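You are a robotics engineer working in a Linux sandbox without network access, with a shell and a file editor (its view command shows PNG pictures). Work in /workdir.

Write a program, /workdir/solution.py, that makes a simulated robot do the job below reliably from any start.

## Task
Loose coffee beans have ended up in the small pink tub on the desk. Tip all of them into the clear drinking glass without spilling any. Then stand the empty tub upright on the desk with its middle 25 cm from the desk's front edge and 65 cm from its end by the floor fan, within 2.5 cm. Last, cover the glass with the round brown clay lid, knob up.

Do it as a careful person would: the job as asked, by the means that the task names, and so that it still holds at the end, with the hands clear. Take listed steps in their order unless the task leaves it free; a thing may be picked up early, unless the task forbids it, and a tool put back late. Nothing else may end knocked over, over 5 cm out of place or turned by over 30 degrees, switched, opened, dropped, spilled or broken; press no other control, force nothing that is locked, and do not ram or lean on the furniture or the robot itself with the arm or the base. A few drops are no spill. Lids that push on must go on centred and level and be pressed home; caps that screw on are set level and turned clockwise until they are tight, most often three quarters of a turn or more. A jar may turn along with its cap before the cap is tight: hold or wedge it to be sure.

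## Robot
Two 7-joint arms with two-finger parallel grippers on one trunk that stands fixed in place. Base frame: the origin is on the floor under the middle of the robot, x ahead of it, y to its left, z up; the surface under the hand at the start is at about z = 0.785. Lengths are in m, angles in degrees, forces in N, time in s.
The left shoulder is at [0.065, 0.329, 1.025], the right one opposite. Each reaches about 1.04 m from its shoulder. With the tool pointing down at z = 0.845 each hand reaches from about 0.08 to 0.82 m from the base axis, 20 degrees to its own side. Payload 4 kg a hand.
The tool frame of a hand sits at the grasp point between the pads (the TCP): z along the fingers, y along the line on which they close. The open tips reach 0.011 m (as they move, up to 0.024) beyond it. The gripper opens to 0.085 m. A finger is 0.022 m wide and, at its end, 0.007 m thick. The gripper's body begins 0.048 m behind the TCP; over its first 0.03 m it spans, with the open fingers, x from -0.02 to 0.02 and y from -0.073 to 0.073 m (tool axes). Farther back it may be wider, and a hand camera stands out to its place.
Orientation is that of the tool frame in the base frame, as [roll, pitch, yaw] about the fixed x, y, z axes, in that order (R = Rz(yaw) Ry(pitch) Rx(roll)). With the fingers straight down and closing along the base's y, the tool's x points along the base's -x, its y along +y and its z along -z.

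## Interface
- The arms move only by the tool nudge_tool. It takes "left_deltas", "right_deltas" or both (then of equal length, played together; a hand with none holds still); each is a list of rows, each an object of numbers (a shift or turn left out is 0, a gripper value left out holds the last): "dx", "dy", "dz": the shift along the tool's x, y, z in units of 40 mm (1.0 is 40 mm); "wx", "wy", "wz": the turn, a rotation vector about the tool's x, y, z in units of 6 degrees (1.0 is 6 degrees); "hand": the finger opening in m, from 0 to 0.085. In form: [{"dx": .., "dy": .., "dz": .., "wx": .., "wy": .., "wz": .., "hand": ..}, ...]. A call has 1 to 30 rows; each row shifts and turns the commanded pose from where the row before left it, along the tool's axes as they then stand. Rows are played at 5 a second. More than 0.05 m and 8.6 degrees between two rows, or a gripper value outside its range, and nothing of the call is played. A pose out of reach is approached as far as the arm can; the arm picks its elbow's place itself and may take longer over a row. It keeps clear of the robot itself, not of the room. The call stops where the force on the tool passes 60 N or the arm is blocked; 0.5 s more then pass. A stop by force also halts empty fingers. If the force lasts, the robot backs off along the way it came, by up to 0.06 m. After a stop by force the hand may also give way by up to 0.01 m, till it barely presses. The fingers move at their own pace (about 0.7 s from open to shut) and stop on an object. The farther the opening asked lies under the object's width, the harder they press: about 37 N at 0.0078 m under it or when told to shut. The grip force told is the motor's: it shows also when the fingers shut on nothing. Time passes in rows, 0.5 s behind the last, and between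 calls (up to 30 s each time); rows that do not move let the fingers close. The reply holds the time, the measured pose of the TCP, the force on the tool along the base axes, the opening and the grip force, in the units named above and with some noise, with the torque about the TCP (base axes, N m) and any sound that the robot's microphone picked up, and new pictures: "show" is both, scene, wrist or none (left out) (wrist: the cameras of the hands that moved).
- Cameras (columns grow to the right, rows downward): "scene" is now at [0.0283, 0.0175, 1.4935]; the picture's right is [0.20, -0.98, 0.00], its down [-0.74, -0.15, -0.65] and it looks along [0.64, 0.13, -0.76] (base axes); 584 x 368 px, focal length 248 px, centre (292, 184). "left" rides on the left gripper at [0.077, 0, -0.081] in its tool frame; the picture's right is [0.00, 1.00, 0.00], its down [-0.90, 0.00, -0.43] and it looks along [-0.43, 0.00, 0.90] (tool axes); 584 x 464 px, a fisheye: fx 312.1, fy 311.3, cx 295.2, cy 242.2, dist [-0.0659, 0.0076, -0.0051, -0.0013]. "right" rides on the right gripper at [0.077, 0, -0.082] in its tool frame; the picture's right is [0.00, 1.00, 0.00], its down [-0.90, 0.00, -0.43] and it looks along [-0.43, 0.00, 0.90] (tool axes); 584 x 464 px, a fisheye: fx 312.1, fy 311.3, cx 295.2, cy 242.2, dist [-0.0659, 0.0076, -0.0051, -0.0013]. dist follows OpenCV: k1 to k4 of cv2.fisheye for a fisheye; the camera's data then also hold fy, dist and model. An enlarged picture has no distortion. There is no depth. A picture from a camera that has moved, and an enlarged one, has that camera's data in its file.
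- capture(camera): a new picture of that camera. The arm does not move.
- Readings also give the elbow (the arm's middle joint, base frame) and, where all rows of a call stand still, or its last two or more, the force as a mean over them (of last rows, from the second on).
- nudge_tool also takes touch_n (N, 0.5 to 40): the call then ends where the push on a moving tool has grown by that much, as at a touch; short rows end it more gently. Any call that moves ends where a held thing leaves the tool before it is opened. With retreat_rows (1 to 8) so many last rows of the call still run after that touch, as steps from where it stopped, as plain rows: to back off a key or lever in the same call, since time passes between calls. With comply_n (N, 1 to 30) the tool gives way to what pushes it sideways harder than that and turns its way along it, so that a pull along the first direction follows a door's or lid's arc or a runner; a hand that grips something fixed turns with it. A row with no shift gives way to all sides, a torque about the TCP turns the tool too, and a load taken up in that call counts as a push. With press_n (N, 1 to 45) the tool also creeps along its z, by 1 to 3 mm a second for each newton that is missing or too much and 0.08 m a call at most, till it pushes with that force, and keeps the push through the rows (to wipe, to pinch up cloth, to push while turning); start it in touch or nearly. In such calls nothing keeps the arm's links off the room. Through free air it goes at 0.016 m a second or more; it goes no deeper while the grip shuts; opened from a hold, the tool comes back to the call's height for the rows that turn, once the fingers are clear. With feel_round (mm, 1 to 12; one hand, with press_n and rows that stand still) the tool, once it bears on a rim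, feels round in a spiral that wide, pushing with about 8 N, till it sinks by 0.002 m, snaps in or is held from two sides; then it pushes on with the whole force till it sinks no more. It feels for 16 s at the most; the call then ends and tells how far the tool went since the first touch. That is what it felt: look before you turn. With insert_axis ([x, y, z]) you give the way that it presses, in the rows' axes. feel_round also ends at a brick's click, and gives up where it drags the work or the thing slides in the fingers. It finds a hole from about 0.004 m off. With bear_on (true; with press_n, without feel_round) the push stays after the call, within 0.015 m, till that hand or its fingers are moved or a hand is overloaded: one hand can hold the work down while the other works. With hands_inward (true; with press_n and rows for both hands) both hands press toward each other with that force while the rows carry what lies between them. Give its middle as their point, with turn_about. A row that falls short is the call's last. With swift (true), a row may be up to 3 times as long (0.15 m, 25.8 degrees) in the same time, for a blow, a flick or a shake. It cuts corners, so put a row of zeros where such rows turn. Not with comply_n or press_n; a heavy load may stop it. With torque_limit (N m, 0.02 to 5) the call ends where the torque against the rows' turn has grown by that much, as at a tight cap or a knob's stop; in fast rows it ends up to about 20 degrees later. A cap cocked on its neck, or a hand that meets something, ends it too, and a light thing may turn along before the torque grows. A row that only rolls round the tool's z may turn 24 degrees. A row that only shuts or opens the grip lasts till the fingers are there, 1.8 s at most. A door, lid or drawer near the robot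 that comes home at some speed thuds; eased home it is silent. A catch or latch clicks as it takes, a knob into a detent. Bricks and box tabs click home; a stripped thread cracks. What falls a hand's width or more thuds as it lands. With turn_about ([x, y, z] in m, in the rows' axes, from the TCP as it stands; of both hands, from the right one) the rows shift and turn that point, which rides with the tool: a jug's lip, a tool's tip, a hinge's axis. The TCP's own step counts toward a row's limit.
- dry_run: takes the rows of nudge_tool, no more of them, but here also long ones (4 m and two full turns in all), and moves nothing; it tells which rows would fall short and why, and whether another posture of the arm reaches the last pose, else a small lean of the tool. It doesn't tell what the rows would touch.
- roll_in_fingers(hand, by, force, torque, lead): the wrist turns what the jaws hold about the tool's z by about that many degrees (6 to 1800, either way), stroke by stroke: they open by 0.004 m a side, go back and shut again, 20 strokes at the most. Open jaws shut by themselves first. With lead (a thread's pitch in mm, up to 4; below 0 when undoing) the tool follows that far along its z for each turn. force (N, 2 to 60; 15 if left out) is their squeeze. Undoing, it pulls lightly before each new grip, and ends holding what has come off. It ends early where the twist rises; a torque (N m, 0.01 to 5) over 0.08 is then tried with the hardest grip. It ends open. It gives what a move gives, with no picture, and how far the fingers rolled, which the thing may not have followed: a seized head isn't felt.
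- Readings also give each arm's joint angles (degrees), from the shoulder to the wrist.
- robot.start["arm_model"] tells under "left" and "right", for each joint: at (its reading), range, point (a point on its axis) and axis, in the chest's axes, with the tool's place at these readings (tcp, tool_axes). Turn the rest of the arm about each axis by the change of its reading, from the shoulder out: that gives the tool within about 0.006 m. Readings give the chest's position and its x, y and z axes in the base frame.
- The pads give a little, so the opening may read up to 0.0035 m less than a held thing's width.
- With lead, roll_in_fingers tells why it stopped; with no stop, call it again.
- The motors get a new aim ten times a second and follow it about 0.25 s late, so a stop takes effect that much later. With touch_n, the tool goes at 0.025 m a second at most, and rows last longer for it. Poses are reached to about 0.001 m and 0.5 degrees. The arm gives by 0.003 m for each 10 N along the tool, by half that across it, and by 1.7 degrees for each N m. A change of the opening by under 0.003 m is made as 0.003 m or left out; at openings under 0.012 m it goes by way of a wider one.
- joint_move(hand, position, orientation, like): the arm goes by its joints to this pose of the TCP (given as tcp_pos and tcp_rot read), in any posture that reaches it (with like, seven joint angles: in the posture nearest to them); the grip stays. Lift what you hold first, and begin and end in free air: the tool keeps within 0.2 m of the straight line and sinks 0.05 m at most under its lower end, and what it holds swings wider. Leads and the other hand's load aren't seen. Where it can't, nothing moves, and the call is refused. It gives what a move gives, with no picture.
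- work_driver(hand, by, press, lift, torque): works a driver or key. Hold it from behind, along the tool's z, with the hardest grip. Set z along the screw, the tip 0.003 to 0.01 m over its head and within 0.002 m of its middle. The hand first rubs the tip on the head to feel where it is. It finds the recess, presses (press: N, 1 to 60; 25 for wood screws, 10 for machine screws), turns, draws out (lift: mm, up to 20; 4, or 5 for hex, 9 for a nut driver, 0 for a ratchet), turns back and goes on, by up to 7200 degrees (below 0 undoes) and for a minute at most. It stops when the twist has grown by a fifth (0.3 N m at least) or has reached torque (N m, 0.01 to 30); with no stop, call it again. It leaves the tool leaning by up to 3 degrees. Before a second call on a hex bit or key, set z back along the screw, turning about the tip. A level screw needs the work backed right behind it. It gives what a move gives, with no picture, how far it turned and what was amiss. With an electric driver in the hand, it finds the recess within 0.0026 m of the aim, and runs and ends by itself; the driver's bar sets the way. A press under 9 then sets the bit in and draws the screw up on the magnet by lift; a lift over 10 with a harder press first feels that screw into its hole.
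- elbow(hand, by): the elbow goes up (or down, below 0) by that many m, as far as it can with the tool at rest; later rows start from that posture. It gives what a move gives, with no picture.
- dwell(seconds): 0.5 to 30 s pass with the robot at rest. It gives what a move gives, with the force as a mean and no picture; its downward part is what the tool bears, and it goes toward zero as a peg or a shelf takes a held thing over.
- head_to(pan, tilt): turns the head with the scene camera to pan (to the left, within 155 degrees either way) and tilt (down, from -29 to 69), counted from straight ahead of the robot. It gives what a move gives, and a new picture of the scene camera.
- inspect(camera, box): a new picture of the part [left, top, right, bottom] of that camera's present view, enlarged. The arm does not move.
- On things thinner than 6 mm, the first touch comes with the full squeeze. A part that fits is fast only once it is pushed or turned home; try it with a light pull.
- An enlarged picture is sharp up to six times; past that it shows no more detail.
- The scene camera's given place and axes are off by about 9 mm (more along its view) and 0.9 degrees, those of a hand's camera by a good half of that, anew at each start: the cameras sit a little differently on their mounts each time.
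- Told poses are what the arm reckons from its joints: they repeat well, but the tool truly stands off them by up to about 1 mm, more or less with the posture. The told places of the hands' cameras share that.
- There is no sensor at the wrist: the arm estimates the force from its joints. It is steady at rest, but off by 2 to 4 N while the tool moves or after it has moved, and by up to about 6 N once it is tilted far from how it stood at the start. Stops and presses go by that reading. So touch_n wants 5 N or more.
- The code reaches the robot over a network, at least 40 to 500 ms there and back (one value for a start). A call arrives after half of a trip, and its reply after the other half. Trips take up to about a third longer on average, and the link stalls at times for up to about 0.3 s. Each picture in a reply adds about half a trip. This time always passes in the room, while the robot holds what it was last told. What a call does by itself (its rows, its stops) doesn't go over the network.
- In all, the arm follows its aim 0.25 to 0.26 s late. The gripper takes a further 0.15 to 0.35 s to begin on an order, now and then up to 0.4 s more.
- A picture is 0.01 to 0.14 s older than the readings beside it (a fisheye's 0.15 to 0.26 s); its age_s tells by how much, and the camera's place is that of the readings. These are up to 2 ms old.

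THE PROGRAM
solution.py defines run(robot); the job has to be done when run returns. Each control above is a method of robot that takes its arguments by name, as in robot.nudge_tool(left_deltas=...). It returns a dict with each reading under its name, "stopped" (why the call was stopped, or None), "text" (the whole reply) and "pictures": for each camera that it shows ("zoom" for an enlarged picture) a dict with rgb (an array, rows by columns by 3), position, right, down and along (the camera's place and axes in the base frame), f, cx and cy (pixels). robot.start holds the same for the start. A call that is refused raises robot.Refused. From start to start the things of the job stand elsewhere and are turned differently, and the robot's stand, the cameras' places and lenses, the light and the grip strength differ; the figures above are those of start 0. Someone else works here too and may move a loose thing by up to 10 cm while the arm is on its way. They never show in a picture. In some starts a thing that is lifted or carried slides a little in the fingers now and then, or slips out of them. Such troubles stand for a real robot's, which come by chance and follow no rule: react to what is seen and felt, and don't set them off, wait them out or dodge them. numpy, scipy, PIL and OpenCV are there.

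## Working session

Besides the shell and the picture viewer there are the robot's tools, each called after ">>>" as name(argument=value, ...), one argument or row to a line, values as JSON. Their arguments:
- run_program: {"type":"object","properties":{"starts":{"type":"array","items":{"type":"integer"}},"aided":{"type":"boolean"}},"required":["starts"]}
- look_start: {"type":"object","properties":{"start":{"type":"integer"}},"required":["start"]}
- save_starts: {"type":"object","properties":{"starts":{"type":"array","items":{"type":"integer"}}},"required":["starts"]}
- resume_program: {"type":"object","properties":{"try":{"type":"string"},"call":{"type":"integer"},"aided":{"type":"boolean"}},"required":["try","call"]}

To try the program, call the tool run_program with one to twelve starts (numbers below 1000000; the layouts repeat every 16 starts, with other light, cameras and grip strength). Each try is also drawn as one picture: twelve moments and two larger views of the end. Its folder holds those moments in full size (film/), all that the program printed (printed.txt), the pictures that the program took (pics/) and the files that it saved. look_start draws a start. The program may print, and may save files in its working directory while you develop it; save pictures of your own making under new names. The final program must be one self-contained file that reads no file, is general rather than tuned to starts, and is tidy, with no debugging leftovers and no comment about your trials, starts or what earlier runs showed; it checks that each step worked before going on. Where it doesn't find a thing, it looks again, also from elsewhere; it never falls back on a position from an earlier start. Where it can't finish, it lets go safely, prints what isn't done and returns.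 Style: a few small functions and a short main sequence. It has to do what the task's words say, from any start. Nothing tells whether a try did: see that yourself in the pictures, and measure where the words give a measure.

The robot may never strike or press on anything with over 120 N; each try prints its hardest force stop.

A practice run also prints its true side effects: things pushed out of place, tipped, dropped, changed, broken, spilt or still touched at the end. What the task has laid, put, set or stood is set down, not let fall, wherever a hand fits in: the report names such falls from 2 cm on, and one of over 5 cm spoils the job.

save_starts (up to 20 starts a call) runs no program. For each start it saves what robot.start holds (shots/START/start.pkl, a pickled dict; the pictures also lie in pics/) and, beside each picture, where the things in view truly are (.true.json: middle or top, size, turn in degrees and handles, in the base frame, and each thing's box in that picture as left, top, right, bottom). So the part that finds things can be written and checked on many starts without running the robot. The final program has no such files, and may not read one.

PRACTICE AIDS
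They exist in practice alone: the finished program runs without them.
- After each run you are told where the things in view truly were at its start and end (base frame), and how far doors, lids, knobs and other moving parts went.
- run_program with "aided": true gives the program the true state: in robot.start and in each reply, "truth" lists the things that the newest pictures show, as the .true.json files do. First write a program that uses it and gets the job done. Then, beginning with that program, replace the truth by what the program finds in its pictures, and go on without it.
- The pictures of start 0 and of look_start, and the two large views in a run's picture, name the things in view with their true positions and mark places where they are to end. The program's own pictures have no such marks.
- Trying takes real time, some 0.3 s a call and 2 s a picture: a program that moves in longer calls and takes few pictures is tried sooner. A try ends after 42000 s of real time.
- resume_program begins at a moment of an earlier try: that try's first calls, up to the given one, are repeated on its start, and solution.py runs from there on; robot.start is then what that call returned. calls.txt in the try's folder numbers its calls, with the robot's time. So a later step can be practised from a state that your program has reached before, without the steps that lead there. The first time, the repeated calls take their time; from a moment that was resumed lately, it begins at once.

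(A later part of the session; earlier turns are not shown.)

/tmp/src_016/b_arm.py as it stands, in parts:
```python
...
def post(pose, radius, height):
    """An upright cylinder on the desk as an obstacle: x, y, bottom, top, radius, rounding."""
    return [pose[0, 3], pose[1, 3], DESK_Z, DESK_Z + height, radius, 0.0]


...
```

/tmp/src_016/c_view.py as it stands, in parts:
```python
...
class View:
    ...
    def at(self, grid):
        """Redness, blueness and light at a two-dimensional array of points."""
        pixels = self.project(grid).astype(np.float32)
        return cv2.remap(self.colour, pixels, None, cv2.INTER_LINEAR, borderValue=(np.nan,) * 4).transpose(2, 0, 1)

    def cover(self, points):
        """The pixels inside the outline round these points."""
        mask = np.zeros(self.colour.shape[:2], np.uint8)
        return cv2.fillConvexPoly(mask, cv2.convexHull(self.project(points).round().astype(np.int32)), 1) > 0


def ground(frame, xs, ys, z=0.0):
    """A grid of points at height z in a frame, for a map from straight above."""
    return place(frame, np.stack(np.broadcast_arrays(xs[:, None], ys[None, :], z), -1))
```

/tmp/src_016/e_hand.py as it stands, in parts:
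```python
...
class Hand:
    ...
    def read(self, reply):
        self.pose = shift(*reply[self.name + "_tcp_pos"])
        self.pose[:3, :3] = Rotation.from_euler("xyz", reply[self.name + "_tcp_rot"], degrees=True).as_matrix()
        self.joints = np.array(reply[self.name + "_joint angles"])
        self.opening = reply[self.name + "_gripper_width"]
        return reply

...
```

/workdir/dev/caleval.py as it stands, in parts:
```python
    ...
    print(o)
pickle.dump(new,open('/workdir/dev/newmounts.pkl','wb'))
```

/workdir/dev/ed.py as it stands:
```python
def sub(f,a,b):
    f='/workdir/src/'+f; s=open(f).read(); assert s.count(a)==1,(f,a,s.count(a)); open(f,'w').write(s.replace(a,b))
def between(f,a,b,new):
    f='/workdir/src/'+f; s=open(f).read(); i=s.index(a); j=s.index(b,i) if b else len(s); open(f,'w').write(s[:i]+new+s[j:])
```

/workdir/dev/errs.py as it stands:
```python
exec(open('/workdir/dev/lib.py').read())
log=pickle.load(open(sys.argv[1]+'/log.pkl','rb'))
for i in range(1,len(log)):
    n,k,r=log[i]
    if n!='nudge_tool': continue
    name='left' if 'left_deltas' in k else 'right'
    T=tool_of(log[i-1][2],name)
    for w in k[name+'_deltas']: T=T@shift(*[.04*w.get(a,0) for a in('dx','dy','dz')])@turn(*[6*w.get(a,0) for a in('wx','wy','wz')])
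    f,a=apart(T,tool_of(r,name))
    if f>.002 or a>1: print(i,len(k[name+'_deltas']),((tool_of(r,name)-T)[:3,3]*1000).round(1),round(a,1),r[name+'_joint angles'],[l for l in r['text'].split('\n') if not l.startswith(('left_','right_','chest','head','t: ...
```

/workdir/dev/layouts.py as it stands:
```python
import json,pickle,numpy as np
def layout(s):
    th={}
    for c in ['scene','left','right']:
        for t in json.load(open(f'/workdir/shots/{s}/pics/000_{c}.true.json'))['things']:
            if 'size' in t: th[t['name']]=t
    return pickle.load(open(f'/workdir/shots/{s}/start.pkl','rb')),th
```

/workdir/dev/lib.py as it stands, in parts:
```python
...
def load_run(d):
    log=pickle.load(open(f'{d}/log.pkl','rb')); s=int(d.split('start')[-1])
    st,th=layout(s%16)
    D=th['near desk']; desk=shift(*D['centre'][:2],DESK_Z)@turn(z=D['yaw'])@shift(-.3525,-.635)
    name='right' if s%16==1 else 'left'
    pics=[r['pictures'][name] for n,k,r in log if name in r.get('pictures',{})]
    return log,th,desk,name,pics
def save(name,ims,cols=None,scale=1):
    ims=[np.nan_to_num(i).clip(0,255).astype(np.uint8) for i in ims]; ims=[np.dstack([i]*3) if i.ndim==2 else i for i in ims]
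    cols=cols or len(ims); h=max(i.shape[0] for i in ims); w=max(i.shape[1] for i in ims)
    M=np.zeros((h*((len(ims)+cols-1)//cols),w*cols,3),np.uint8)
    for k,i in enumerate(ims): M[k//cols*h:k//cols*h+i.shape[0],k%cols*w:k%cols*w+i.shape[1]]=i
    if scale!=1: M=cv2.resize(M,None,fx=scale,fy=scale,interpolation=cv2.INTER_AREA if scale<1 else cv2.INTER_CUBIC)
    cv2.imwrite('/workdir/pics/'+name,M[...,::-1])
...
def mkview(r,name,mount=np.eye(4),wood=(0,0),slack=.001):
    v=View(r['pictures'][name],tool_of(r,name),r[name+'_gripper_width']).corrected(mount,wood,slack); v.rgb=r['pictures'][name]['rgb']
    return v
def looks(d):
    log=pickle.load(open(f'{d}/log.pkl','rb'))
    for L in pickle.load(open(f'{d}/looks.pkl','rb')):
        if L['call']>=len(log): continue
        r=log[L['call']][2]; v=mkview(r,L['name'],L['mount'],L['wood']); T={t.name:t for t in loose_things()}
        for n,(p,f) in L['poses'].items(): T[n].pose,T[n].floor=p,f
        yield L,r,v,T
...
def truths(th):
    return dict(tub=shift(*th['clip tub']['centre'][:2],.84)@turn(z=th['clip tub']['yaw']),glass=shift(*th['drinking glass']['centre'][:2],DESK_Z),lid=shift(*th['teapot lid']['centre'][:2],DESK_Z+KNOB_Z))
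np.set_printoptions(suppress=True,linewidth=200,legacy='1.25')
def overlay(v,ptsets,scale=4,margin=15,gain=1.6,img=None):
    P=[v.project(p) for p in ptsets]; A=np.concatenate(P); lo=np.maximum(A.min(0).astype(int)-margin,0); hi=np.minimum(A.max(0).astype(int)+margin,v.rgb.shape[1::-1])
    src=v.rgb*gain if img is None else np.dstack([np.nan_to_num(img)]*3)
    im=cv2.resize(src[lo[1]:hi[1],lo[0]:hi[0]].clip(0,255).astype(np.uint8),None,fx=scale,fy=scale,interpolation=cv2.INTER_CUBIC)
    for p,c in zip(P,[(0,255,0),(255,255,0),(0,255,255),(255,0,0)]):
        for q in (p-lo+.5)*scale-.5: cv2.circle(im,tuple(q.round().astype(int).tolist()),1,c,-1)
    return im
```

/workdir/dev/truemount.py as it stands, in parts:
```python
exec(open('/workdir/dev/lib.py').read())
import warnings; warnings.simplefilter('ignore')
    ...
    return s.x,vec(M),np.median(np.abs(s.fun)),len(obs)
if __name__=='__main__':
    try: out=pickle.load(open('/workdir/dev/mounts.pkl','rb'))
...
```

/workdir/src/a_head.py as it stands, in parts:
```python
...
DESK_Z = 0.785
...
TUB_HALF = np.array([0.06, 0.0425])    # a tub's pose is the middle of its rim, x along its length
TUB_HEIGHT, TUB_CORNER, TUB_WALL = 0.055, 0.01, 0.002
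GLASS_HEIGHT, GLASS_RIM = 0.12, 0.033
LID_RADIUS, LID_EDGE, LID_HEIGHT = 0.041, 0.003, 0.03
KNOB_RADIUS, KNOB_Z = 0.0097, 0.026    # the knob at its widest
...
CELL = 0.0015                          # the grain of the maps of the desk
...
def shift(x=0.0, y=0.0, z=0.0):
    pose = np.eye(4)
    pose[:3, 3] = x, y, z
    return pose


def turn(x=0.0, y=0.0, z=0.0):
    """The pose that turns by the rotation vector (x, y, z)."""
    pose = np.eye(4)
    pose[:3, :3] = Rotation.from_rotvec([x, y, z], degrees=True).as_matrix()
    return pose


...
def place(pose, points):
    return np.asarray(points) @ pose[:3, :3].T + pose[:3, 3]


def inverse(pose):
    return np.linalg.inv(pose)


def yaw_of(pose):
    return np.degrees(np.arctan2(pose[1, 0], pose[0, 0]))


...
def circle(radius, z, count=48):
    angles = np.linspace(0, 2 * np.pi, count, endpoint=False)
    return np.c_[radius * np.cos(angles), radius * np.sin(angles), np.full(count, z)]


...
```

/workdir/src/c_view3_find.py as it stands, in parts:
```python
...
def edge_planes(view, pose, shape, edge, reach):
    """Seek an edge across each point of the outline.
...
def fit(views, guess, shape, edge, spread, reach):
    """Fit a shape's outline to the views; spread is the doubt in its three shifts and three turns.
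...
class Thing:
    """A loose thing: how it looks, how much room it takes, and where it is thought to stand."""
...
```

```bash
cd /workdir; python3 - <<'E'
exec(open('dev/ed.py').read())
between('c_view3_find.py','class Thing:',None,'''class Thing:
    """A loose thing: how it looks, how much room it takes, and where it is thought to stand."""

    def __init__(self, name, signs, map_z, pose_z, shape, edge, body, posts, width=0.0):
        self.name, self.signs, self.map_z, self.pose_z = name, signs, map_z, pose_z
        self.shape, self.edge, self.body, self.posts, self.width = shape, edge, body, posts, width
        self.turns = name == "tub"
        self.pose, self.missing = None, True

    def floor(self):
        """The height over the desk at which it stands."""
        return 0.0 if self.pose is None else round(self.pose[2, 3] - self.pose_z - DESK_Z, 3)

    def obstacles(self):
        return [post(self.pose @ shift(x), radius, self.floor() + height) for x, radius, height in self.posts]

    def match(self, view, guess, reach):
        return fit([view], guess, self.shape, self.edge, [0.02, 0.02, 0, 0, 0, 20 * self.turns], reach)

    def guesses(self, view, desk):
        """Poses at the places on the desk that look most like it, with how much they do."""
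        xs, ys, last_yaw = np.arange(-0.05, 0.7, CELL), np.arange(-0.05, 1.3, CELL), 0.0
        if self.pose is not None:
            last = inverse(desk) @ self.pose
            (x, y), last_yaw = last[:2, 3], yaw_of(last)
            xs, ys = xs[np.abs(xs - x) < 0.25], ys[np.abs(ys - y) < 0.25]
        for floor in {self.floor(), 0.0}:
            signs = self.signs(*view.at(ground(desk, xs, ys, floor + self.map_z)))
            peaks = np.argwhere((signs == cv2.dilate(signs, np.ones((41, 41), np.uint8))) & (signs > 0.25))
            for row, column in sorted(peaks.tolist(), key=lambda peak: -signs[tuple(peak)])[:2]:
                for yaw in (0, 45, -45, 90) if self.turns else (0,):
                    yield (desk @ shift(xs[row], ys[column], floor + self.pose_z) @ turn(z=last_yaw + yaw),
                           signs[row, column])

    def find(self, view, desk):
        """Its pose and how well it is seen, or None and 0. Where it stood, a part of its outline will do."""
        if self.pose is not None:
            pose, fits, in_sight = self.match(view, self.pose, 0.008)
            if fits > 0.8 and in_sight > 0.2:
                return pose, fits * in_sight
        best, score = None, 0.0
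        for guess, likeness in self.guesses(view, desk):
            pose, fits, in_sight = self.match(view, guess, 0.025 if self.turns else 0.006)
            if self.turns and 0.3 < fits < 0.9:
                pose, fits, in_sight = self.match(view, pose, 0.02)
            if fits > 0.68 and in_sight > 0.3 and fits * in_sight * likeness > score:
                best, score = pose, fits * in_sight * likeness
        return best, score


def loose_things():
    tub = Thing("tub", tub_signs, 0.04, TUB_HEIGHT, tub_shape, tub_edge,
                np.array([(x * TUB_HALF[0], y * TUB_HALF[1], z) for x in np.linspace(-1, 1, 7)
                          for y in np.linspace(-1, 1, 5) for z in (0, -TUB_HEIGHT) if 1 in (abs(x), abs(y))]),
                [(x, 0.052, TUB_HEIGHT) for x in (-0.024, 0.024)], 0.003)
    glass = Thing("glass", glass_signs, GLASS_HEIGHT, 0.0, glass_shape, glass_edge,
                  circle(GLASS_RIM, GLASS_HEIGHT), [(0, GLASS_RIM + 0.002, GLASS_HEIGHT)])
    lid = Thing("lid", lid_signs, 0.002, KNOB_Z, lid_shape, lid_edge,
                np.concatenate([circle(LID_RADIUS, -KNOB_Z, 24), circle(KNOB_RADIUS, 0.004, 6)]),
                [(0, LID_RADIUS, 0.03)], 2 * KNOB_RADIUS)
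    return tub, glass, lid


''')
E
cat > dev/findeval.py <<'E'
exec(open('/workdir/dev/lib.py').read())
import warnings; warnings.simplefilter('ignore')
from multiprocessing import Pool
cv2.setNumThreads(1)
NAMES={'tub':'clip tub','glass':'drinking glass','lid':'teapot lid'}
NEW=pickle.load(open('/workdir/dev/newmounts.pkl','rb'))
def true_pose(n,t):
    c=t['centre']; fl=0.12 if n=='lid' and c[2]>.9 else 0
    return shift(*c[:2],DESK_Z+fl+dict(tub=TUB_HEIGHT,glass=0,lid=KNOB_Z)[n])@turn(z=t['yaw'])
def views_of(d):
    log=pickle.load(open(f'{d}/log.pkl','rb')); Ls=pickle.load(open(f'{d}/looks.pkl','rb'))
    if not Ls: return
    name=Ls[0]['name']; M=NEW.get(os.path.basename(d),Ls[0]['mount']); byc={L['call']:L for L in Ls}; cur={}
    for i,(n,k,r) in enumerate(log):
        cur={**cur,**{t['name']:t for t in r.get('truth',[]) or []}}
        if not i or name not in r.get('pictures',{}): continue
        v=mkview(r,name,M,Ls[0]['wood']); L=byc.get(i,{}); T={t.name:t for t in loose_things()}; load=L.get('load')
        if load:
            if r[name+'_gripper_width']<.001: continue
            held=L.get('after',L)['held']; held=fit([v],v.tool@held,T[load].shape,T[load].edge,[.005,.005,.005,2,4,2],.01)[0]
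            v.colour[v.cover(place(held,T[load].body*1.05))]=np.nan
        yield i,v,Ls[0]['desk'],[(t,true_pose(t.name,cur[NAMES[t.name]])) for t in T.values() if t.name!=load],load
def one(d):
    rng=np.random.default_rng(0); out=[]
    for i,v,desk,things,load in views_of(d):
        for t,P in things:
            if t.name not in WHICH: continue
            vis=edge_planes(v,P,t.shape,t.edge,.003); vis=vis[3]/vis[4]; a=rng.uniform(0,360)
            for mode,last in (('none',None),('same',P),('moved',shift(*place(turn(z=a),[rng.uniform(.02,.1),0,0]))@P@turn(z=rng.uniform(-15,15)))):
                if mode=='none' and t.name=='lid' and P[2,3]>.9: continue
                t.pose=last; Q,s=t.find(v,desk)
                e=None if Q is None else np.linalg.norm((Q-P)[:3,3])*1000
                out.append((os.path.basename(d),i,t.name,mode,round(vis,2),round(np.linalg.norm(v.pose[:3,3]-P[:3,3]),2),e and round(e,1),round(s,2),load,None if Q is None else place(inverse(desk),Q[:3,3]).round(2)))
    return out
if __name__=='__main__':
    WHICH=sys.argv[1].split(',')
    R=sum(Pool(2).map(one,sys.argv[2:],1),[]); pickle.dump(R,open('/tmp/findeval.pkl','wb'))
    for n in WHICH:
        for mode in('none','same','moved'):
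            o=f'{n} {mode}:'
            for lo,hi in((0,.2),(.2,.4),(.4,.7),(.7,1.01)):
                for near in(1,0):
                    X=[r for r in R if r[2]==n and r[3]==mode and lo<=r[4]<hi and (r[5]<.4)==near]
                    o+=f" {'N' if near else 'F'}{lo}: {sum(r[6] is not None and r[6]<20 for r in X)}/{len(X)}"
            print(o)
    for r in R:
        if r[6] and (r[6]>20 or r[6]>8 and r[5]<.3): print('FP',r)
    for r in R:
        if r[6] is None and r[5]<.35 and r[4]>(.25 if r[3]=='same' else .6): print('miss',r)
E
time python3 dev/findeval.py tub,glass,lid runs/016_start*
```

```text
tub none: N0: 0/12 F0: 0/4 N0.2: 0/5 F0.2: 0/5 N0.4: 7/8 F0.4: 7/9 N0.7: 40/40 F0.7: 43/44
tub same: N0: 0/12 F0: 0/4 N0.2: 5/5 F0.2: 4/5 N0.4: 8/8 F0.4: 9/9 N0.7: 40/40 F0.7: 43/44
tub moved: N0: 0/12 F0: 0/4 N0.2: 0/5 F0.2: 0/5 N0.4: 7/8 F0.4: 8/9 N0.7: 40/40 F0.7: 43/44
glass none: N0: 0/48 F0: 0/42 N0.2: 0/2 F0.2: 0/0 N0.4: 9/11 F0.4: 8/9 N0.7: 45/64 F0.7: 21/27
glass same: N0: 0/48 F0: 0/42 N0.2: 1/2 F0.2: 0/0 N0.4: 9/11 F0.4: 8/9 N0.7: 45/64 F0.7: 21/27
glass moved: N0: 0/48 F0: 0/42 N0.2: 0/2 F0.2: 0/0 N0.4: 9/11 F0.4: 8/9 N0.7: 45/64 F0.7: 21/27
lid none: N0: 0/19 F0: 0/60 N0.2: 1/2 F0.2: 0/1 N0.4: 4/5 F0.4: 4/7 N0.7: 19/23 F0.7: 50/54
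lid same: N0: 0/19 F0: 2/60 N0.2: 2/2 F0.2: 1/1 N0.4: 5/5 F0.4: 6/7 N0.7: 29/31 F0.7: 54/54
lid moved: N0: 0/19 F0: 0/60 N0.2: 1/2 F0.2: 0/1 N0.4: 4/5 F0.4: 5/7 N0.7: 27/31 F0.7: 49/54
FP ('016_start32', 6, 'lid', 'none', 0.0, 0.46, 450.1, 0.3, None, array([0.43, 0.95, 0.03]))
FP ('016_start32', 29, 'glass', 'none', 0.88, 0.21, 62.9, 0.19, 'tub', array([0.29, 0.81, 0.  ]))
FP ('016_start32', 29, 'glass', 'same', 0.88, 0.21, 63.1, 0.19, 'tub', array([0.29, 0.81, 0.  ]))
FP ('016_start32', 29, 'lid', 'none', 0.0, 0.18, 567.3, 0.18, 'tub', array([0.47, 1.08, 0.03]))
FP ('016_start34', 14, 'lid', 'none', 0.0, 0.53, 750.8, 0.18, None, array([0.53, 0.95, 0.03]))
FP ('016_start36', 8, 'lid', 'none', 0.19, 0.56, 459.9, 0.18, None, array([0.66, 0.58, 0.03]))
FP ('016_start36', 25, 'lid', 'none', 0.0, 0.28, 649.0, 0.15, 'tub', array([0.57, 1.05, 0.03]))
FP ('016_start36', 29, 'lid', 'none', 0.0, 0.21, 713.3, 0.27, 'tub', array([0.61, 1.1 , 0.03]))
FP ('016_start36', 35, 'lid', 'none', 0.69, 0.25, 460.0, 0.2, 'tub', array([0.67, 0.51, 0.03]))
FP ('016_start39', 4, 'lid', 'moved', 1.0, 0.4, 80.6, 0.25, None, array([-0.02,  0.51,  0.03]))
FP ('016_start39', 14, 'lid', 'none', 0.0, 0.39, 410.8, 0.2, None, array([0.46, 0.54, 0.03]))
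FP ('016_start40', 8, 'lid', 'none', 0.4, 0.57, 438.7, 0.22, None, array([0.66, 0.57, 0.03]))
FP ('016_start41', 23, 'lid', 'none', 0.0, 0.36, 466.5, 0.21, 'tub', array([0.67, 0.5 , 0.03]))
FP ('016_start42', 4, 'tub', 'none', 0.51, 0.54, 23.0, 0.25, None, array([0.44, 0.71, 0.06]))
FP ('016_start42', 40, 'lid', 'none', 1.0, 0.53, 651.8, 0.21, None, array([0.67, 0.5 , 0.03]))
miss ('016_start32', 29, 'glass', 'moved', 0.88, 0.21, None, 0.0, 'tub', None)
miss ('016_start32', 31, 'glass', 'none', 0.92, 0.17, None, 0.0, 'tub', None)
miss ('016_start32', 31, 'glass', 'same', 0.92, 0.17, None, 0.0, 'tub', None)
miss ('016_start32', 31, 'glass', 'moved', 0.92, 0.17, None, 0.0, 'tub', None)
miss ('016_start32', 56, 'glass', 'none', 1.0, 0.34, None, 0.0, None, None)
miss ('016_start32', 56, 'glass', 'same', 1.0, 0.34, None, 0.0, None, None)
miss ('016_start32', 56, 'glass', 'moved', 1.0, 0.34, None, 0.0, None, None)
miss ('016_start35', 29, 'glass', 'none', 0.85, 0.21, None, 0.0, 'tub', None)
miss ('016_start35', 29, 'glass', 'same', 0.85, 0.21, None, 0.0, 'tub', None)
miss ('016_start35', 29, 'glass', 'moved', 0.85, 0.21, None, 0.0, 'tub', None)
miss ('016_start35', 31, 'glass', 'none', 0.92, 0.18, None, 0.0, 'tub', None)
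miss ('016_start35', 31, 'glass', 'same', 0.92, 0.18, None, 0.0, 'tub', None)
miss ('016_start35', 31, 'glass', 'moved', 0.92, 0.18, None, 0.0, 'tub', None)
miss ('016_start35', 56, 'glass', 'none', 0.98, 0.34, None, 0.0, None, None)
miss ('016_start35', 56, 'glass', 'same', 0.98, 0.34, None, 0.0, None, None)
miss ('016_start35', 56, 'glass', 'moved', 0.98, 0.34, None, 0.0, None, None)
miss ('016_start36', 31, 'glass', 'none', 0.92, 0.19, None, 0.0, 'tub', None)
miss ('016_start36', 31, 'glass', 'same', 0.92, 0.19, None, 0.0, 'tub', None)
miss ('016_start36', 31, 'glass', 'moved', 0.92, 0.19, None, 0.0, 'tub', None)
miss ('016_start36', 35, 'lid', 'moved', 0.69, 0.25, None, 0.0, 'tub', None)
miss ('016_start36', 40, 'glass', 'same', 0.27, 0.27, None, 0.0, None, None)
miss ('016_start36', 40, 'lid', 'none', 1.0, 0.29, None, 0.0, None, None)
miss ('016_start36', 40, 'lid', 'moved', 1.0, 0.29, None, 0.0, None, None)
miss ('016_start36', 56, 'glass', 'none', 1.0, 0.33, None, 0.0, None, None)
miss ('016_start36', 56, 'glass', 'same', 1.0, 0.33, None, 0.0, None, None)
miss ('016_start36', 56, 'glass', 'moved', 1.0, 0.33, None, 0.0, None, None)
miss ('016_start37', 27, 'glass', 'same', 0.48, 0.25, None, 0.0, 'tub', None)
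miss ('016_start37', 29, 'glass', 'same', 0.58, 0.23, None, 0.0, 'tub', None)
miss ('016_start37', 31, 'glass', 'none', 0.79, 0.2, None, 0.0, 'tub', None)
miss ('016_start37', 31, 'glass', 'same', 0.79, 0.2, None, 0.0, 'tub', None)
miss ('016_start37', 31, 'glass', 'moved', 0.79, 0.2, None, 0.0, 'tub', None)
miss ('016_start37', 56, 'glass', 'none', 1.0, 0.33, None, 0.0, None, None)
miss ('016_start37', 56, 'glass', 'same', 1.0, 0.33, None, 0.0, None, None)
miss ('016_start37', 56, 'glass', 'moved', 1.0, 0.33, None, 0.0, None, None)
miss ('016_start38', 31, 'glass', 'none', 1.0, 0.21, None, 0.0, 'tub', None)
miss ('016_start38', 31, 'glass', 'same', 1.0, 0.21, None, 0.0, 'tub', None)
miss ('016_start38', 31, 'glass', 'moved', 1.0, 0.21, None, 0.0, 'tub', None)
miss ('016_start38', 56, 'glass', 'none', 1.0, 0.33, None, 0.0, None, None)
miss ('016_start38', 56, 'glass', 'same', 1.0, 0.33, None, 0.0, None, None)
miss ('016_start38', 56, 'glass', 'moved', 1.0, 0.33, None, 0.0, None, None)
miss ('016_start40', 31, 'glass', 'none', 0.9, 0.2, None, 0.0, 'tub', None)
miss ('016_start40', 31, 'glass', 'same', 0.9, 0.2, None, 0.0, 'tub', None)
miss ('016_start40', 31, 'glass', 'moved', 0.9, 0.2, None, 0.0, 'tub', None)
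miss ('016_start40', 35, 'lid', 'none', 1.0, 0.23, None, 0.0, 'tub', None)
miss ('016_start40', 35, 'lid', 'same', 1.0, 0.23, None, 0.0, 'tub', None)
miss ('016_start40', 35, 'lid', 'moved', 1.0, 0.23, None, 0.0, 'tub', None)
miss ('016_start40', 40, 'lid', 'none', 1.0, 0.28, None, 0.0, None, None)
miss ('016_start40', 40, 'lid', 'same', 1.0, 0.28, None, 0.0, None, None)
miss ('016_start40', 40, 'lid', 'moved', 1.0, 0.28, None, 0.0, None, None)
miss ('016_start40', 56, 'glass', 'none', 1.0, 0.34, None, 0.0, None, None)
miss ('016_start40', 56, 'glass', 'same', 1.0, 0.34, None, 0.0, None, None)
miss ('016_start40', 56, 'glass', 'moved', 1.0, 0.34, None, 0.0, None, None)
miss ('016_start41', 36, 'glass', 'none', 0.94, 0.19, None, 0.0, 'tub', None)
miss ('016_start41', 36, 'glass', 'same', 0.94, 0.19, None, 0.0, 'tub', None)
miss ('016_start41', 36, 'glass', 'moved', 0.94, 0.19, None, 0.0, 'tub', None)
miss ('016_start41', 41, 'lid', 'none', 1.0, 0.3, None, 0.0, 'tub', None)
miss ('016_start41', 41, 'lid', 'moved', 1.0, 0.3, None, 0.0, 'tub', None)
miss ('016_start41', 62, 'glass', 'none', 1.0, 0.33, None, 0.0, None, None)
miss ('016_start41', 62, 'glass', 'same', 1.0, 0.33, None, 0.0, None, None)
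miss ('016_start41', 62, 'glass', 'moved', 1.0, 0.33, None, 0.0, None, None)
miss ('016_start42', 31, 'glass', 'none', 0.92, 0.21, None, 0.0, 'tub', None)
miss ('016_start42', 31, 'glass', 'same', 0.92, 0.21, None, 0.0, 'tub', None)
miss ('016_start42', 31, 'glass', 'moved', 0.92, 0.21, None, 0.0, 'tub', None)
miss ('016_start42', 56, 'glass', 'none', 1.0, 0.33, None, 0.0, None, None)
miss ('016_start42', 56, 'glass', 'same', 1.0, 0.33, None, 0.0, None, None)
miss ('016_start42', 56, 'glass', 'moved', 1.0, 0.33, None, 0.0, None, None)
miss ('016_start43', 37, 'glass', 'none', 0.79, 0.17, None, 0.0, 'tub', None)
miss ('016_start43', 37, 'glass', 'same', 0.79, 0.17, None, 0.0, 'tub', None)
miss ('016_start43', 37, 'glass', 'moved', 0.79, 0.17, None, 0.0, 'tub', None)
real	1m43.387s
user	3m4.233s
sys	0m10.709s
```

```bash
cd /workdir; python3 - <<'E'
import pickle,numpy as np
R=pickle.load(open('/tmp/findeval.pkl','rb'))
for n in('tub','glass','lid'):
    print(n,np.sort([r[7] for r in R if r[2]==n and r[3]=='none' and r[6] is not None and r[6]<20]))
exec(open('dev/findeval.py').read().split("if __name__")[0])
ims=[]
for d,c,n in((36,40,'lid'),(40,35,'lid'),(40,40,'lid'),(41,41,'lid'),(39,4,'lid'),(32,29,'glass'),(37,27,'glass'),(36,35,'lid')):
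    for i,v,desk,things,load in views_of(f'runs/016_start{d}'):
        if i==c:
            t,P=[x for x in things if x[0].name==n][0]
            o=overlay(v,[place(P,t.shape(np.zeros(3))[0])],3,50); ims.append(cv2.resize(o,None,fx=400/max(o.shape),fy=400/max(o.shape),interpolation=cv2.INTER_AREA)); t.pose=P
            print(d,c,t.match(v,P,.008)[1:],[(round(s,2)) for g,s in t.guesses(v,desk)])
save('crop.png',ims,4)
E
```

```text
tub [0.11 0.17 0.24 0.24 0.26 0.28 0.29 0.29 0.35 0.36 0.38 0.41 0.42 0.43
 0.43 0.44 0.44 0.46 0.46 0.46 0.47 0.47 0.47 0.47 0.48 0.48 0.48 0.49
 0.49 0.5  0.5  0.53 0.53 0.53 0.54 0.54 0.54 0.54 0.55 0.55 0.55 0.55
 0.55 0.55 0.56 0.56 0.56 0.56 0.59 0.59 0.59 0.59 0.59 0.6  0.6  0.6
 0.6  0.61 0.61 0.61 0.62 0.62 0.63 0.63 0.64 0.64 0.65 0.67 0.68 0.68
 0.68 0.69 0.69 0.7  0.7  0.7  0.71 0.73 0.75 0.75 0.77 0.78 0.78 0.79
 0.79 0.82 0.82 0.82 0.83 0.83 0.83 0.85 0.86 0.87 0.87 0.89 0.91]
glass [0.09 0.15 0.17 0.24 0.27 0.32 0.34 0.38 0.39 0.39 0.4  0.43 0.43 0.46
 0.47 0.49 0.49 0.51 0.54 0.58 0.6  0.63 0.63 0.63 0.64 0.68 0.72 0.74
 0.74 0.77 0.78 0.79 0.8  0.81 0.81 0.81 0.82 0.86 0.86 0.87 0.88 0.89
 0.89 0.9  0.92 0.98 0.98 0.99 1.01 1.01 1.01 1.03 1.06 1.07 1.09 1.09
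 1.12 1.13 1.15 1.2  1.21 1.21 1.21 1.22 1.23 1.24 1.25 1.25 1.25 1.29
 1.29 1.3  1.32 1.33 1.33 1.33 1.35 1.35 1.36 1.37 1.39 1.42 1.44]
lid [0.14 0.16 0.17 0.18 0.19 0.2  0.22 0.25 0.26 0.26 0.28 0.3  0.3  0.31
 0.31 0.32 0.32 0.33 0.33 0.33 0.33 0.33 0.35 0.37 0.38 0.41 0.42 0.42
 0.42 0.43 0.43 0.43 0.43 0.43 0.44 0.44 0.44 0.45 0.45 0.45 0.46 0.46
 0.46 0.47 0.47 0.48 0.49 0.49 0.5  0.5  0.5  0.51 0.51 0.51 0.51 0.52
 0.53 0.53 0.54 0.54 0.54 0.55 0.55 0.56 0.57 0.58 0.58 0.61 0.61 0.61
 0.61 0.62 0.68 0.68 0.69 0.72 0.73 0.78]
36 40 (0.9375, 1.0) []
40 35 (0.7916666666666666, 1.0) [0.26]
40 40 (0.75, 1.0) [0.28]
41 41 (0.9375, 1.0) []
39 4 (0.9375, 1.0) [0.56]
32 29 (0.2857142857142857, 0.875) [0.32, 0.31]
37 27 (0.5238095238095238, 0.4375) [0.27, 0.27]
36 35 (0.9393939393939394, 0.6875) []
```

View /workdir/pics/crop.png

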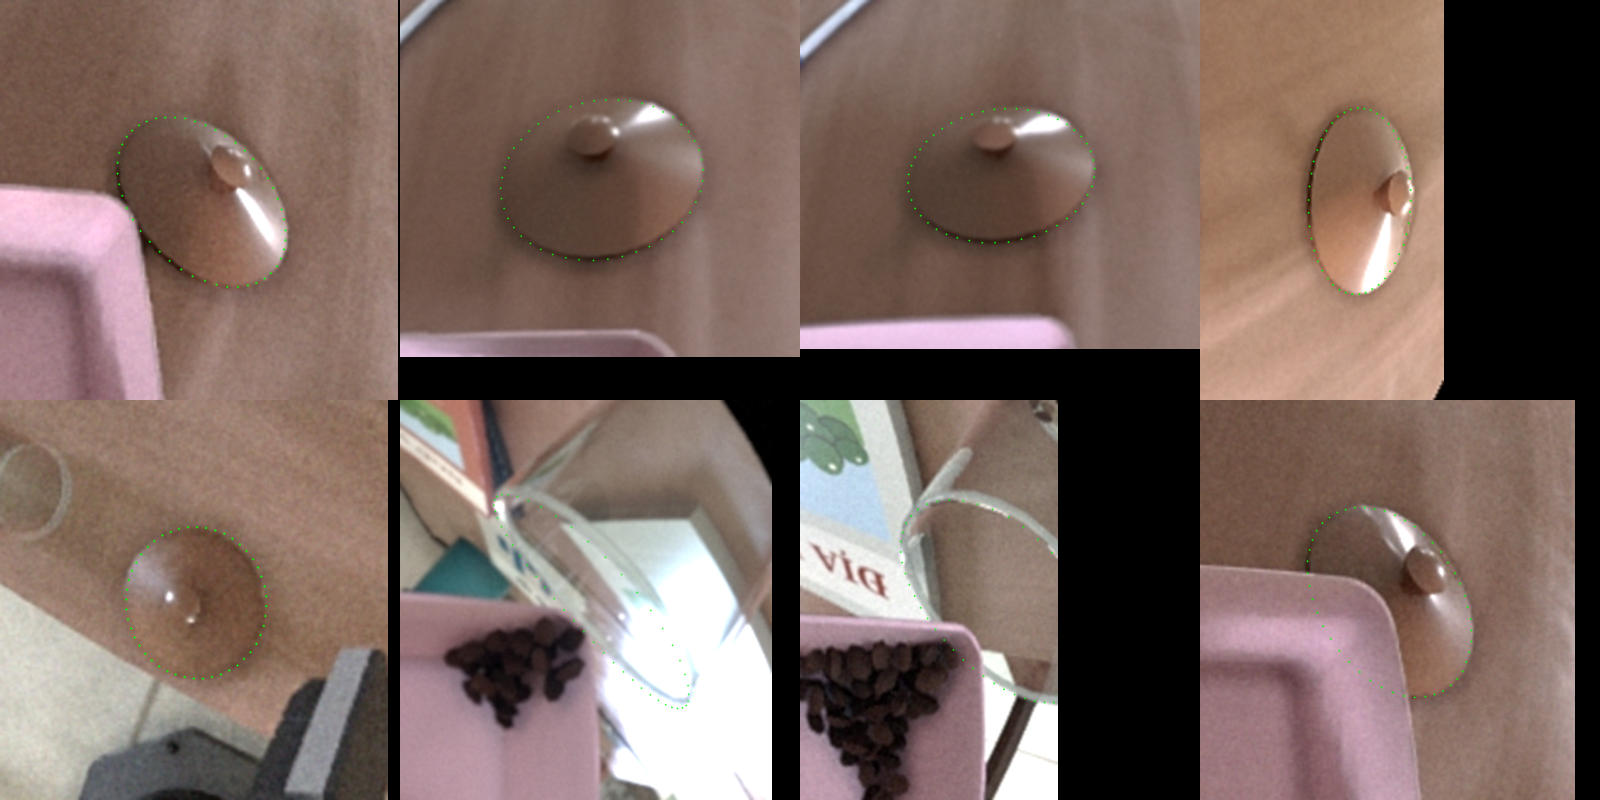

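```bash
cd /workdir; python3 dev/errs.py runs/016_start43; for s in 32 34 35 36 37 38 39 40 41 42; do echo $s; python3 dev/errs.py runs/016_start$s; done; python3 - <<'E'
import pickle
log=pickle.load(open('runs/016_start43/log.pkl','rb'))
print(log[63][2]['text']); print(log[64][2]['text'])
E
```

```text
13 16 [ 0.4 -1.7 -1.7] 0.3 [-0.6, 49.4, -1.7, 74.0, 4.6, 16.7, -4.2] []
20 25 [-0.2  0.7 -2. ] 0.3 [-78.7, 54.2, -69.3, 83.7, 10.8, 84.2, 102.6] []
43 16 [ 0.8 -0.2  4.1] 0.4 [-6.8, 45.8, -28.2, 92.7, 4.2, 18.2, 32.6] []
44 2 [ 0.3  0.7 -4.2] 0.3 [-7.3, 42.8, -28.9, 91.0, 3.5, 23.2, 32.0] []
48 15 [0.3 0.4 4.1] 0.5 [-6.8, 45.6, -28.0, 93.1, 4.4, 17.8, 32.5] ["stopped in row 15 (left hand): the force on the tool changed by as much as was asked; the commanded pose now lies on the row's line, as far along as the tool got"]
59 20 [-2.1 -0.4  1. ] 0.6 [-2.9, 12.1, -2.3, 107.5, 0.5, 48.1, 0.1] []
63 10 [-1.9  0.7 17.3] 2.5 [-44.3, 44.1, -24.7, 104.8, -60.3, 49.2, 55.5] []
64 15 [  1.9  -0.  -18.7] 2.6 [-50.7, 51.5, -21.1, 98.1, -43.0, 68.8, 59.6] []
32
37 15 [ 0.6 -0.4 14. ] 0.4 [36.3, 45.8, 26.4, 93.1, 7.9, 23.2, -57.7] ["stopped in row 7 (left hand): the force on the tool changed by as much as was asked; the commanded pose now lies on the row's line, as far along as the tool got"]
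53 15 [ 0.6 -0.6 13.4] 0.3 [11.8, 41.9, 22.8, 66.3, -7.1, 65.7, -38.1] ["stopped in row 7 (left hand): the force on the tool changed by as much as was asked; the commanded pose now lies on the row's line, as far along as the tool got"]
34
35
37 15 [ 0.5  0.9 11.6] 0.4 [24.8, 50.4, 7.4, 69.5, 16.6, 46.3, -61.3] ["stopped in row 7 (left hand): the force on the tool changed by as much as was asked; the commanded pose now lies on the row's line, as far along as the tool got"]
53 15 [ 1.   0.1 13.6] 0.3 [13.1, 42.3, 10.3, 63.4, 5.1, 69.8, -67.5] ["stopped in row 8 (left hand): the force on the tool changed by as much as was asked; the commanded pose now lies on the row's line, as far along as the tool got"]
36
13 18 [-1.4  1.6 -1. ] 0.3 [-4.3, 54.6, -1.3, 62.4, -2.5, 23.2, 4.8] []
20 17 [-0.5 -2.8 -0.3] 0.4 [-50.5, 46.3, -52.5, 83.9, -4.2, 49.9, 74.6] []
34 10 [-1.   2.2 -2.3] 0.3 [-17.9, 55.2, -33.1, 75.7, -13.9, 34.6, 72.6] []
37 14 [ 0.8 -0.6  8.2] 0.3 [-18.0, 58.5, -33.7, 75.8, -13.5, 32.2, 74.3] ["stopped in row 11 (left hand): the force on the tool changed by as much as was asked; the commanded pose now lies on the row's line, as far along as the tool got"]
53 15 [ 0.3  0.5 10.9] 0.2 [-1.7, 33.1, -23.4, 84.2, 2.2, 57.2, 56.7] ["stopped in row 8 (left hand): the force on the tool changed by as much as was asked; the commanded pose now lies on the row's line, as far along as the tool got"]
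37
20 23 [ 1.2 -1.8  0.7] 0.5 [-95.8, 24.3, 34.5, 103.7, -47.3, 70.5, 120.0] []
34 25 [-1.  -1.8 -0.7] 0.1 [-45.6, 27.5, 11.4, 121.2, -67.8, 32.6, 114.5] []
37 15 [-0.   0.8 11.8] 0.1 [-47.4, 32.0, 9.9, 122.1, -76.3, 31.5, 123.8] ["stopped in row 8 (left hand): the force on the tool changed by as much as was asked; the commanded pose now lies on the row's line, as far along as the tool got"]
48 26 [-0.1 -1.   1.8] 0.4 [-65.7, 13.3, 32.7, 107.3, -18.9, 66.7, 121.1] []
53 15 [ 0.2  0.6 11.3] 0.4 [-57.0, 14.6, 27.6, 111.8, -21.6, 59.5, 110.9] ["stopped in row 9 (left hand): the force on the tool changed by as much as was asked; the commanded pose now lies on the row's line, as far along as the tool got"]
38
37 15 [ 0.3 -0.  12.4] 0.4 [2.0, 59.0, 15.1, 66.1, 111.1, -68.0, -64.6] ["stopped in row 8 (left hand): the force on the tool changed by as much as was asked; the commanded pose now lies on the row's line, as far along as the tool got"]
48 22 [ 2.2  0.4 -0.3] 0.3 [24.5, 14.4, 51.8, 110.6, 152.8, -58.8, -95.4] []
53 15 [ 0.2  0.8 14.1] 0.5 [32.2, 22.4, 46.5, 106.0, 149.1, -52.2, -106.3] ["stopped in row 4 (left hand): the force on the tool changed by as much as was asked; the commanded pose now lies on the row's line, as far along as the tool got"]
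39
40
13 21 [ 0.9 -1.1  1.5] 0.6 [-18.0, 70.2, -16.7, 28.9, -23.8, 90.3, 103.2] []
33 14 [ 1.5  1.1 -1.6] 0.4 [-65.3, 26.2, -17.2, 101.2, -15.9, 84.7, 143.8] []
37 15 [-0.4 -0.1  9.8] 0.2 [-14.5, 57.0, -25.4, 75.2, -24.2, 52.9, 105.4] ["stopped in row 9 (left hand): the force on the tool changed by as much as was asked; the commanded pose now lies on the row's line, as far along as the tool got"]
53 15 [ 0.3 -0.1 11.4] 0.3 [-23.0, 30.2, -19.9, 88.0, -0.6, 69.4, 125.5] ["stopped in row 7 (left hand): the force on the tool changed by as much as was asked; the commanded pose now lies on the row's line, as far along as the tool got"]
41
43 15 [ 0.8  0.4 11.1] 0.2 [6.5, 40.6, 0.7, 100.4, 119.0, -6.3, -112.3] ["stopped in row 9 (left hand): the force on the tool changed by as much as was asked; the commanded pose now lies on the row's line, as far along as the tool got"]
59 16 [ 0.3  0.2 12.1] 0.2 [4.6, 26.1, 34.4, 97.4, 149.2, -64.1, -93.9] ["stopped in row 7 (left hand): the force on the tool changed by as much as was asked; the commanded pose now lies on the row's line, as far along as the tool got"]
42
37 16 [-0.1 -0.2  8.2] 0.2 [-13.3, 76.4, -7.8, 38.5, 128.8, -84.3, -64.5] ["stopped in row 13 (left hand): the force on the tool changed by as much as was asked; the commanded pose now lies on the row's line, as far along as the tool got"]
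41 30 [-2.7  1.1  1.1] 0.6 [41.5, 40.1, 8.0, 81.9, 149.0, -48.5, -107.0] []
53 16 [ 0.5  0.9 12.6] 0.3 [9.1, 26.6, 34.5, 99.2, 141.4, -46.7, -120.5] ["stopped in row 8 (left hand): the force on the tool changed by as much as was asked; the commanded pose now lies on the row's line, as far along as the tool got"]
t: 174.4
left_tcp_pos: [0.5858, 0.3104, 0.9184]
left_tcp_rot: [122.3, -9.5, 23.5]
left_ft_force: [-13.0, 0.7, 35.8]
left_torque: [1.96, 0.38, 0.59]
left_gripper_width: 0.0
left_grasp_force: 19.2
left_joint angles: [-44.3, 44.1, -24.7, 104.8, -60.3, 49.2, 55.5]
left_elbow: [0.2639, 0.537, 1.329]
right_tcp_pos: [0.2488, -0.5502, 1.2]
right_tcp_rot: [-180.0, 0.0, 179.8]
right_ft_force: [-0.6, 1.3, -0.4]
right_torque: [-0.3, -0.12, 0.0]
right_gripper_width: 0.0851
right_grasp_force: 0.0
right_joint angles: [-150.2, -16.6, -71.6, 79.1, -16.3, 105.7, -105.4]
right_elbow: [0.165, -0.259, 1.4259]
left joints allow a turn about the tool's z of: [220.0, -240.0]
chest position: [-0.0008, -0.0005, 1.0248]
chest axes: [[1.0, 0.0, 0.001], [0.0, 1.0, 0.0004], [-0.001, -0.0004, 1.0]]
head pan, tilt: [7.1, 45.2]
t: 178.3
left_tcp_pos: [0.502, 0.3563, 0.8924]
left_tcp_rot: [117.9, -7.5, 7.7]
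left_ft_force: [-0.3, 1.1, 0.4]
left_torque: [-0.15, 0.02, 0.08]
left_gripper_width: 0.0
left_grasp_force: 19.4
left_joint angles: [-50.7, 51.5, -21.1, 98.1, -43.0, 68.8, 59.6]
left_elbow: [0.263, 0.587, 1.2891]
right_tcp_pos: [0.2497, -0.5499, 1.2001]
right_tcp_rot: [-179.9, -0.1, 179.8]
right_ft_force: [-0.8, 0.2, 1.4]
right_torque: [-0.09, -0.11, 0.03]
right_gripper_width: 0.0851
right_grasp_force: 0.1
right_joint angles: [-150.1, -16.6, -71.5, 79.1, -16.3, 105.6, -105.4]
right_elbow: [0.165, -0.259, 1.4259]
left joints allow a turn about the tool's z of: [210.0, -250.0]
chest position: [0.0, -0.0, 1.0248]
chest axes: [[1.0, 0.0, -0.0001], [0.0, 1.0, 0.0], [0.0001, 0.0, 1.0]]
head pan, tilt: [7.1, 45.2]
```

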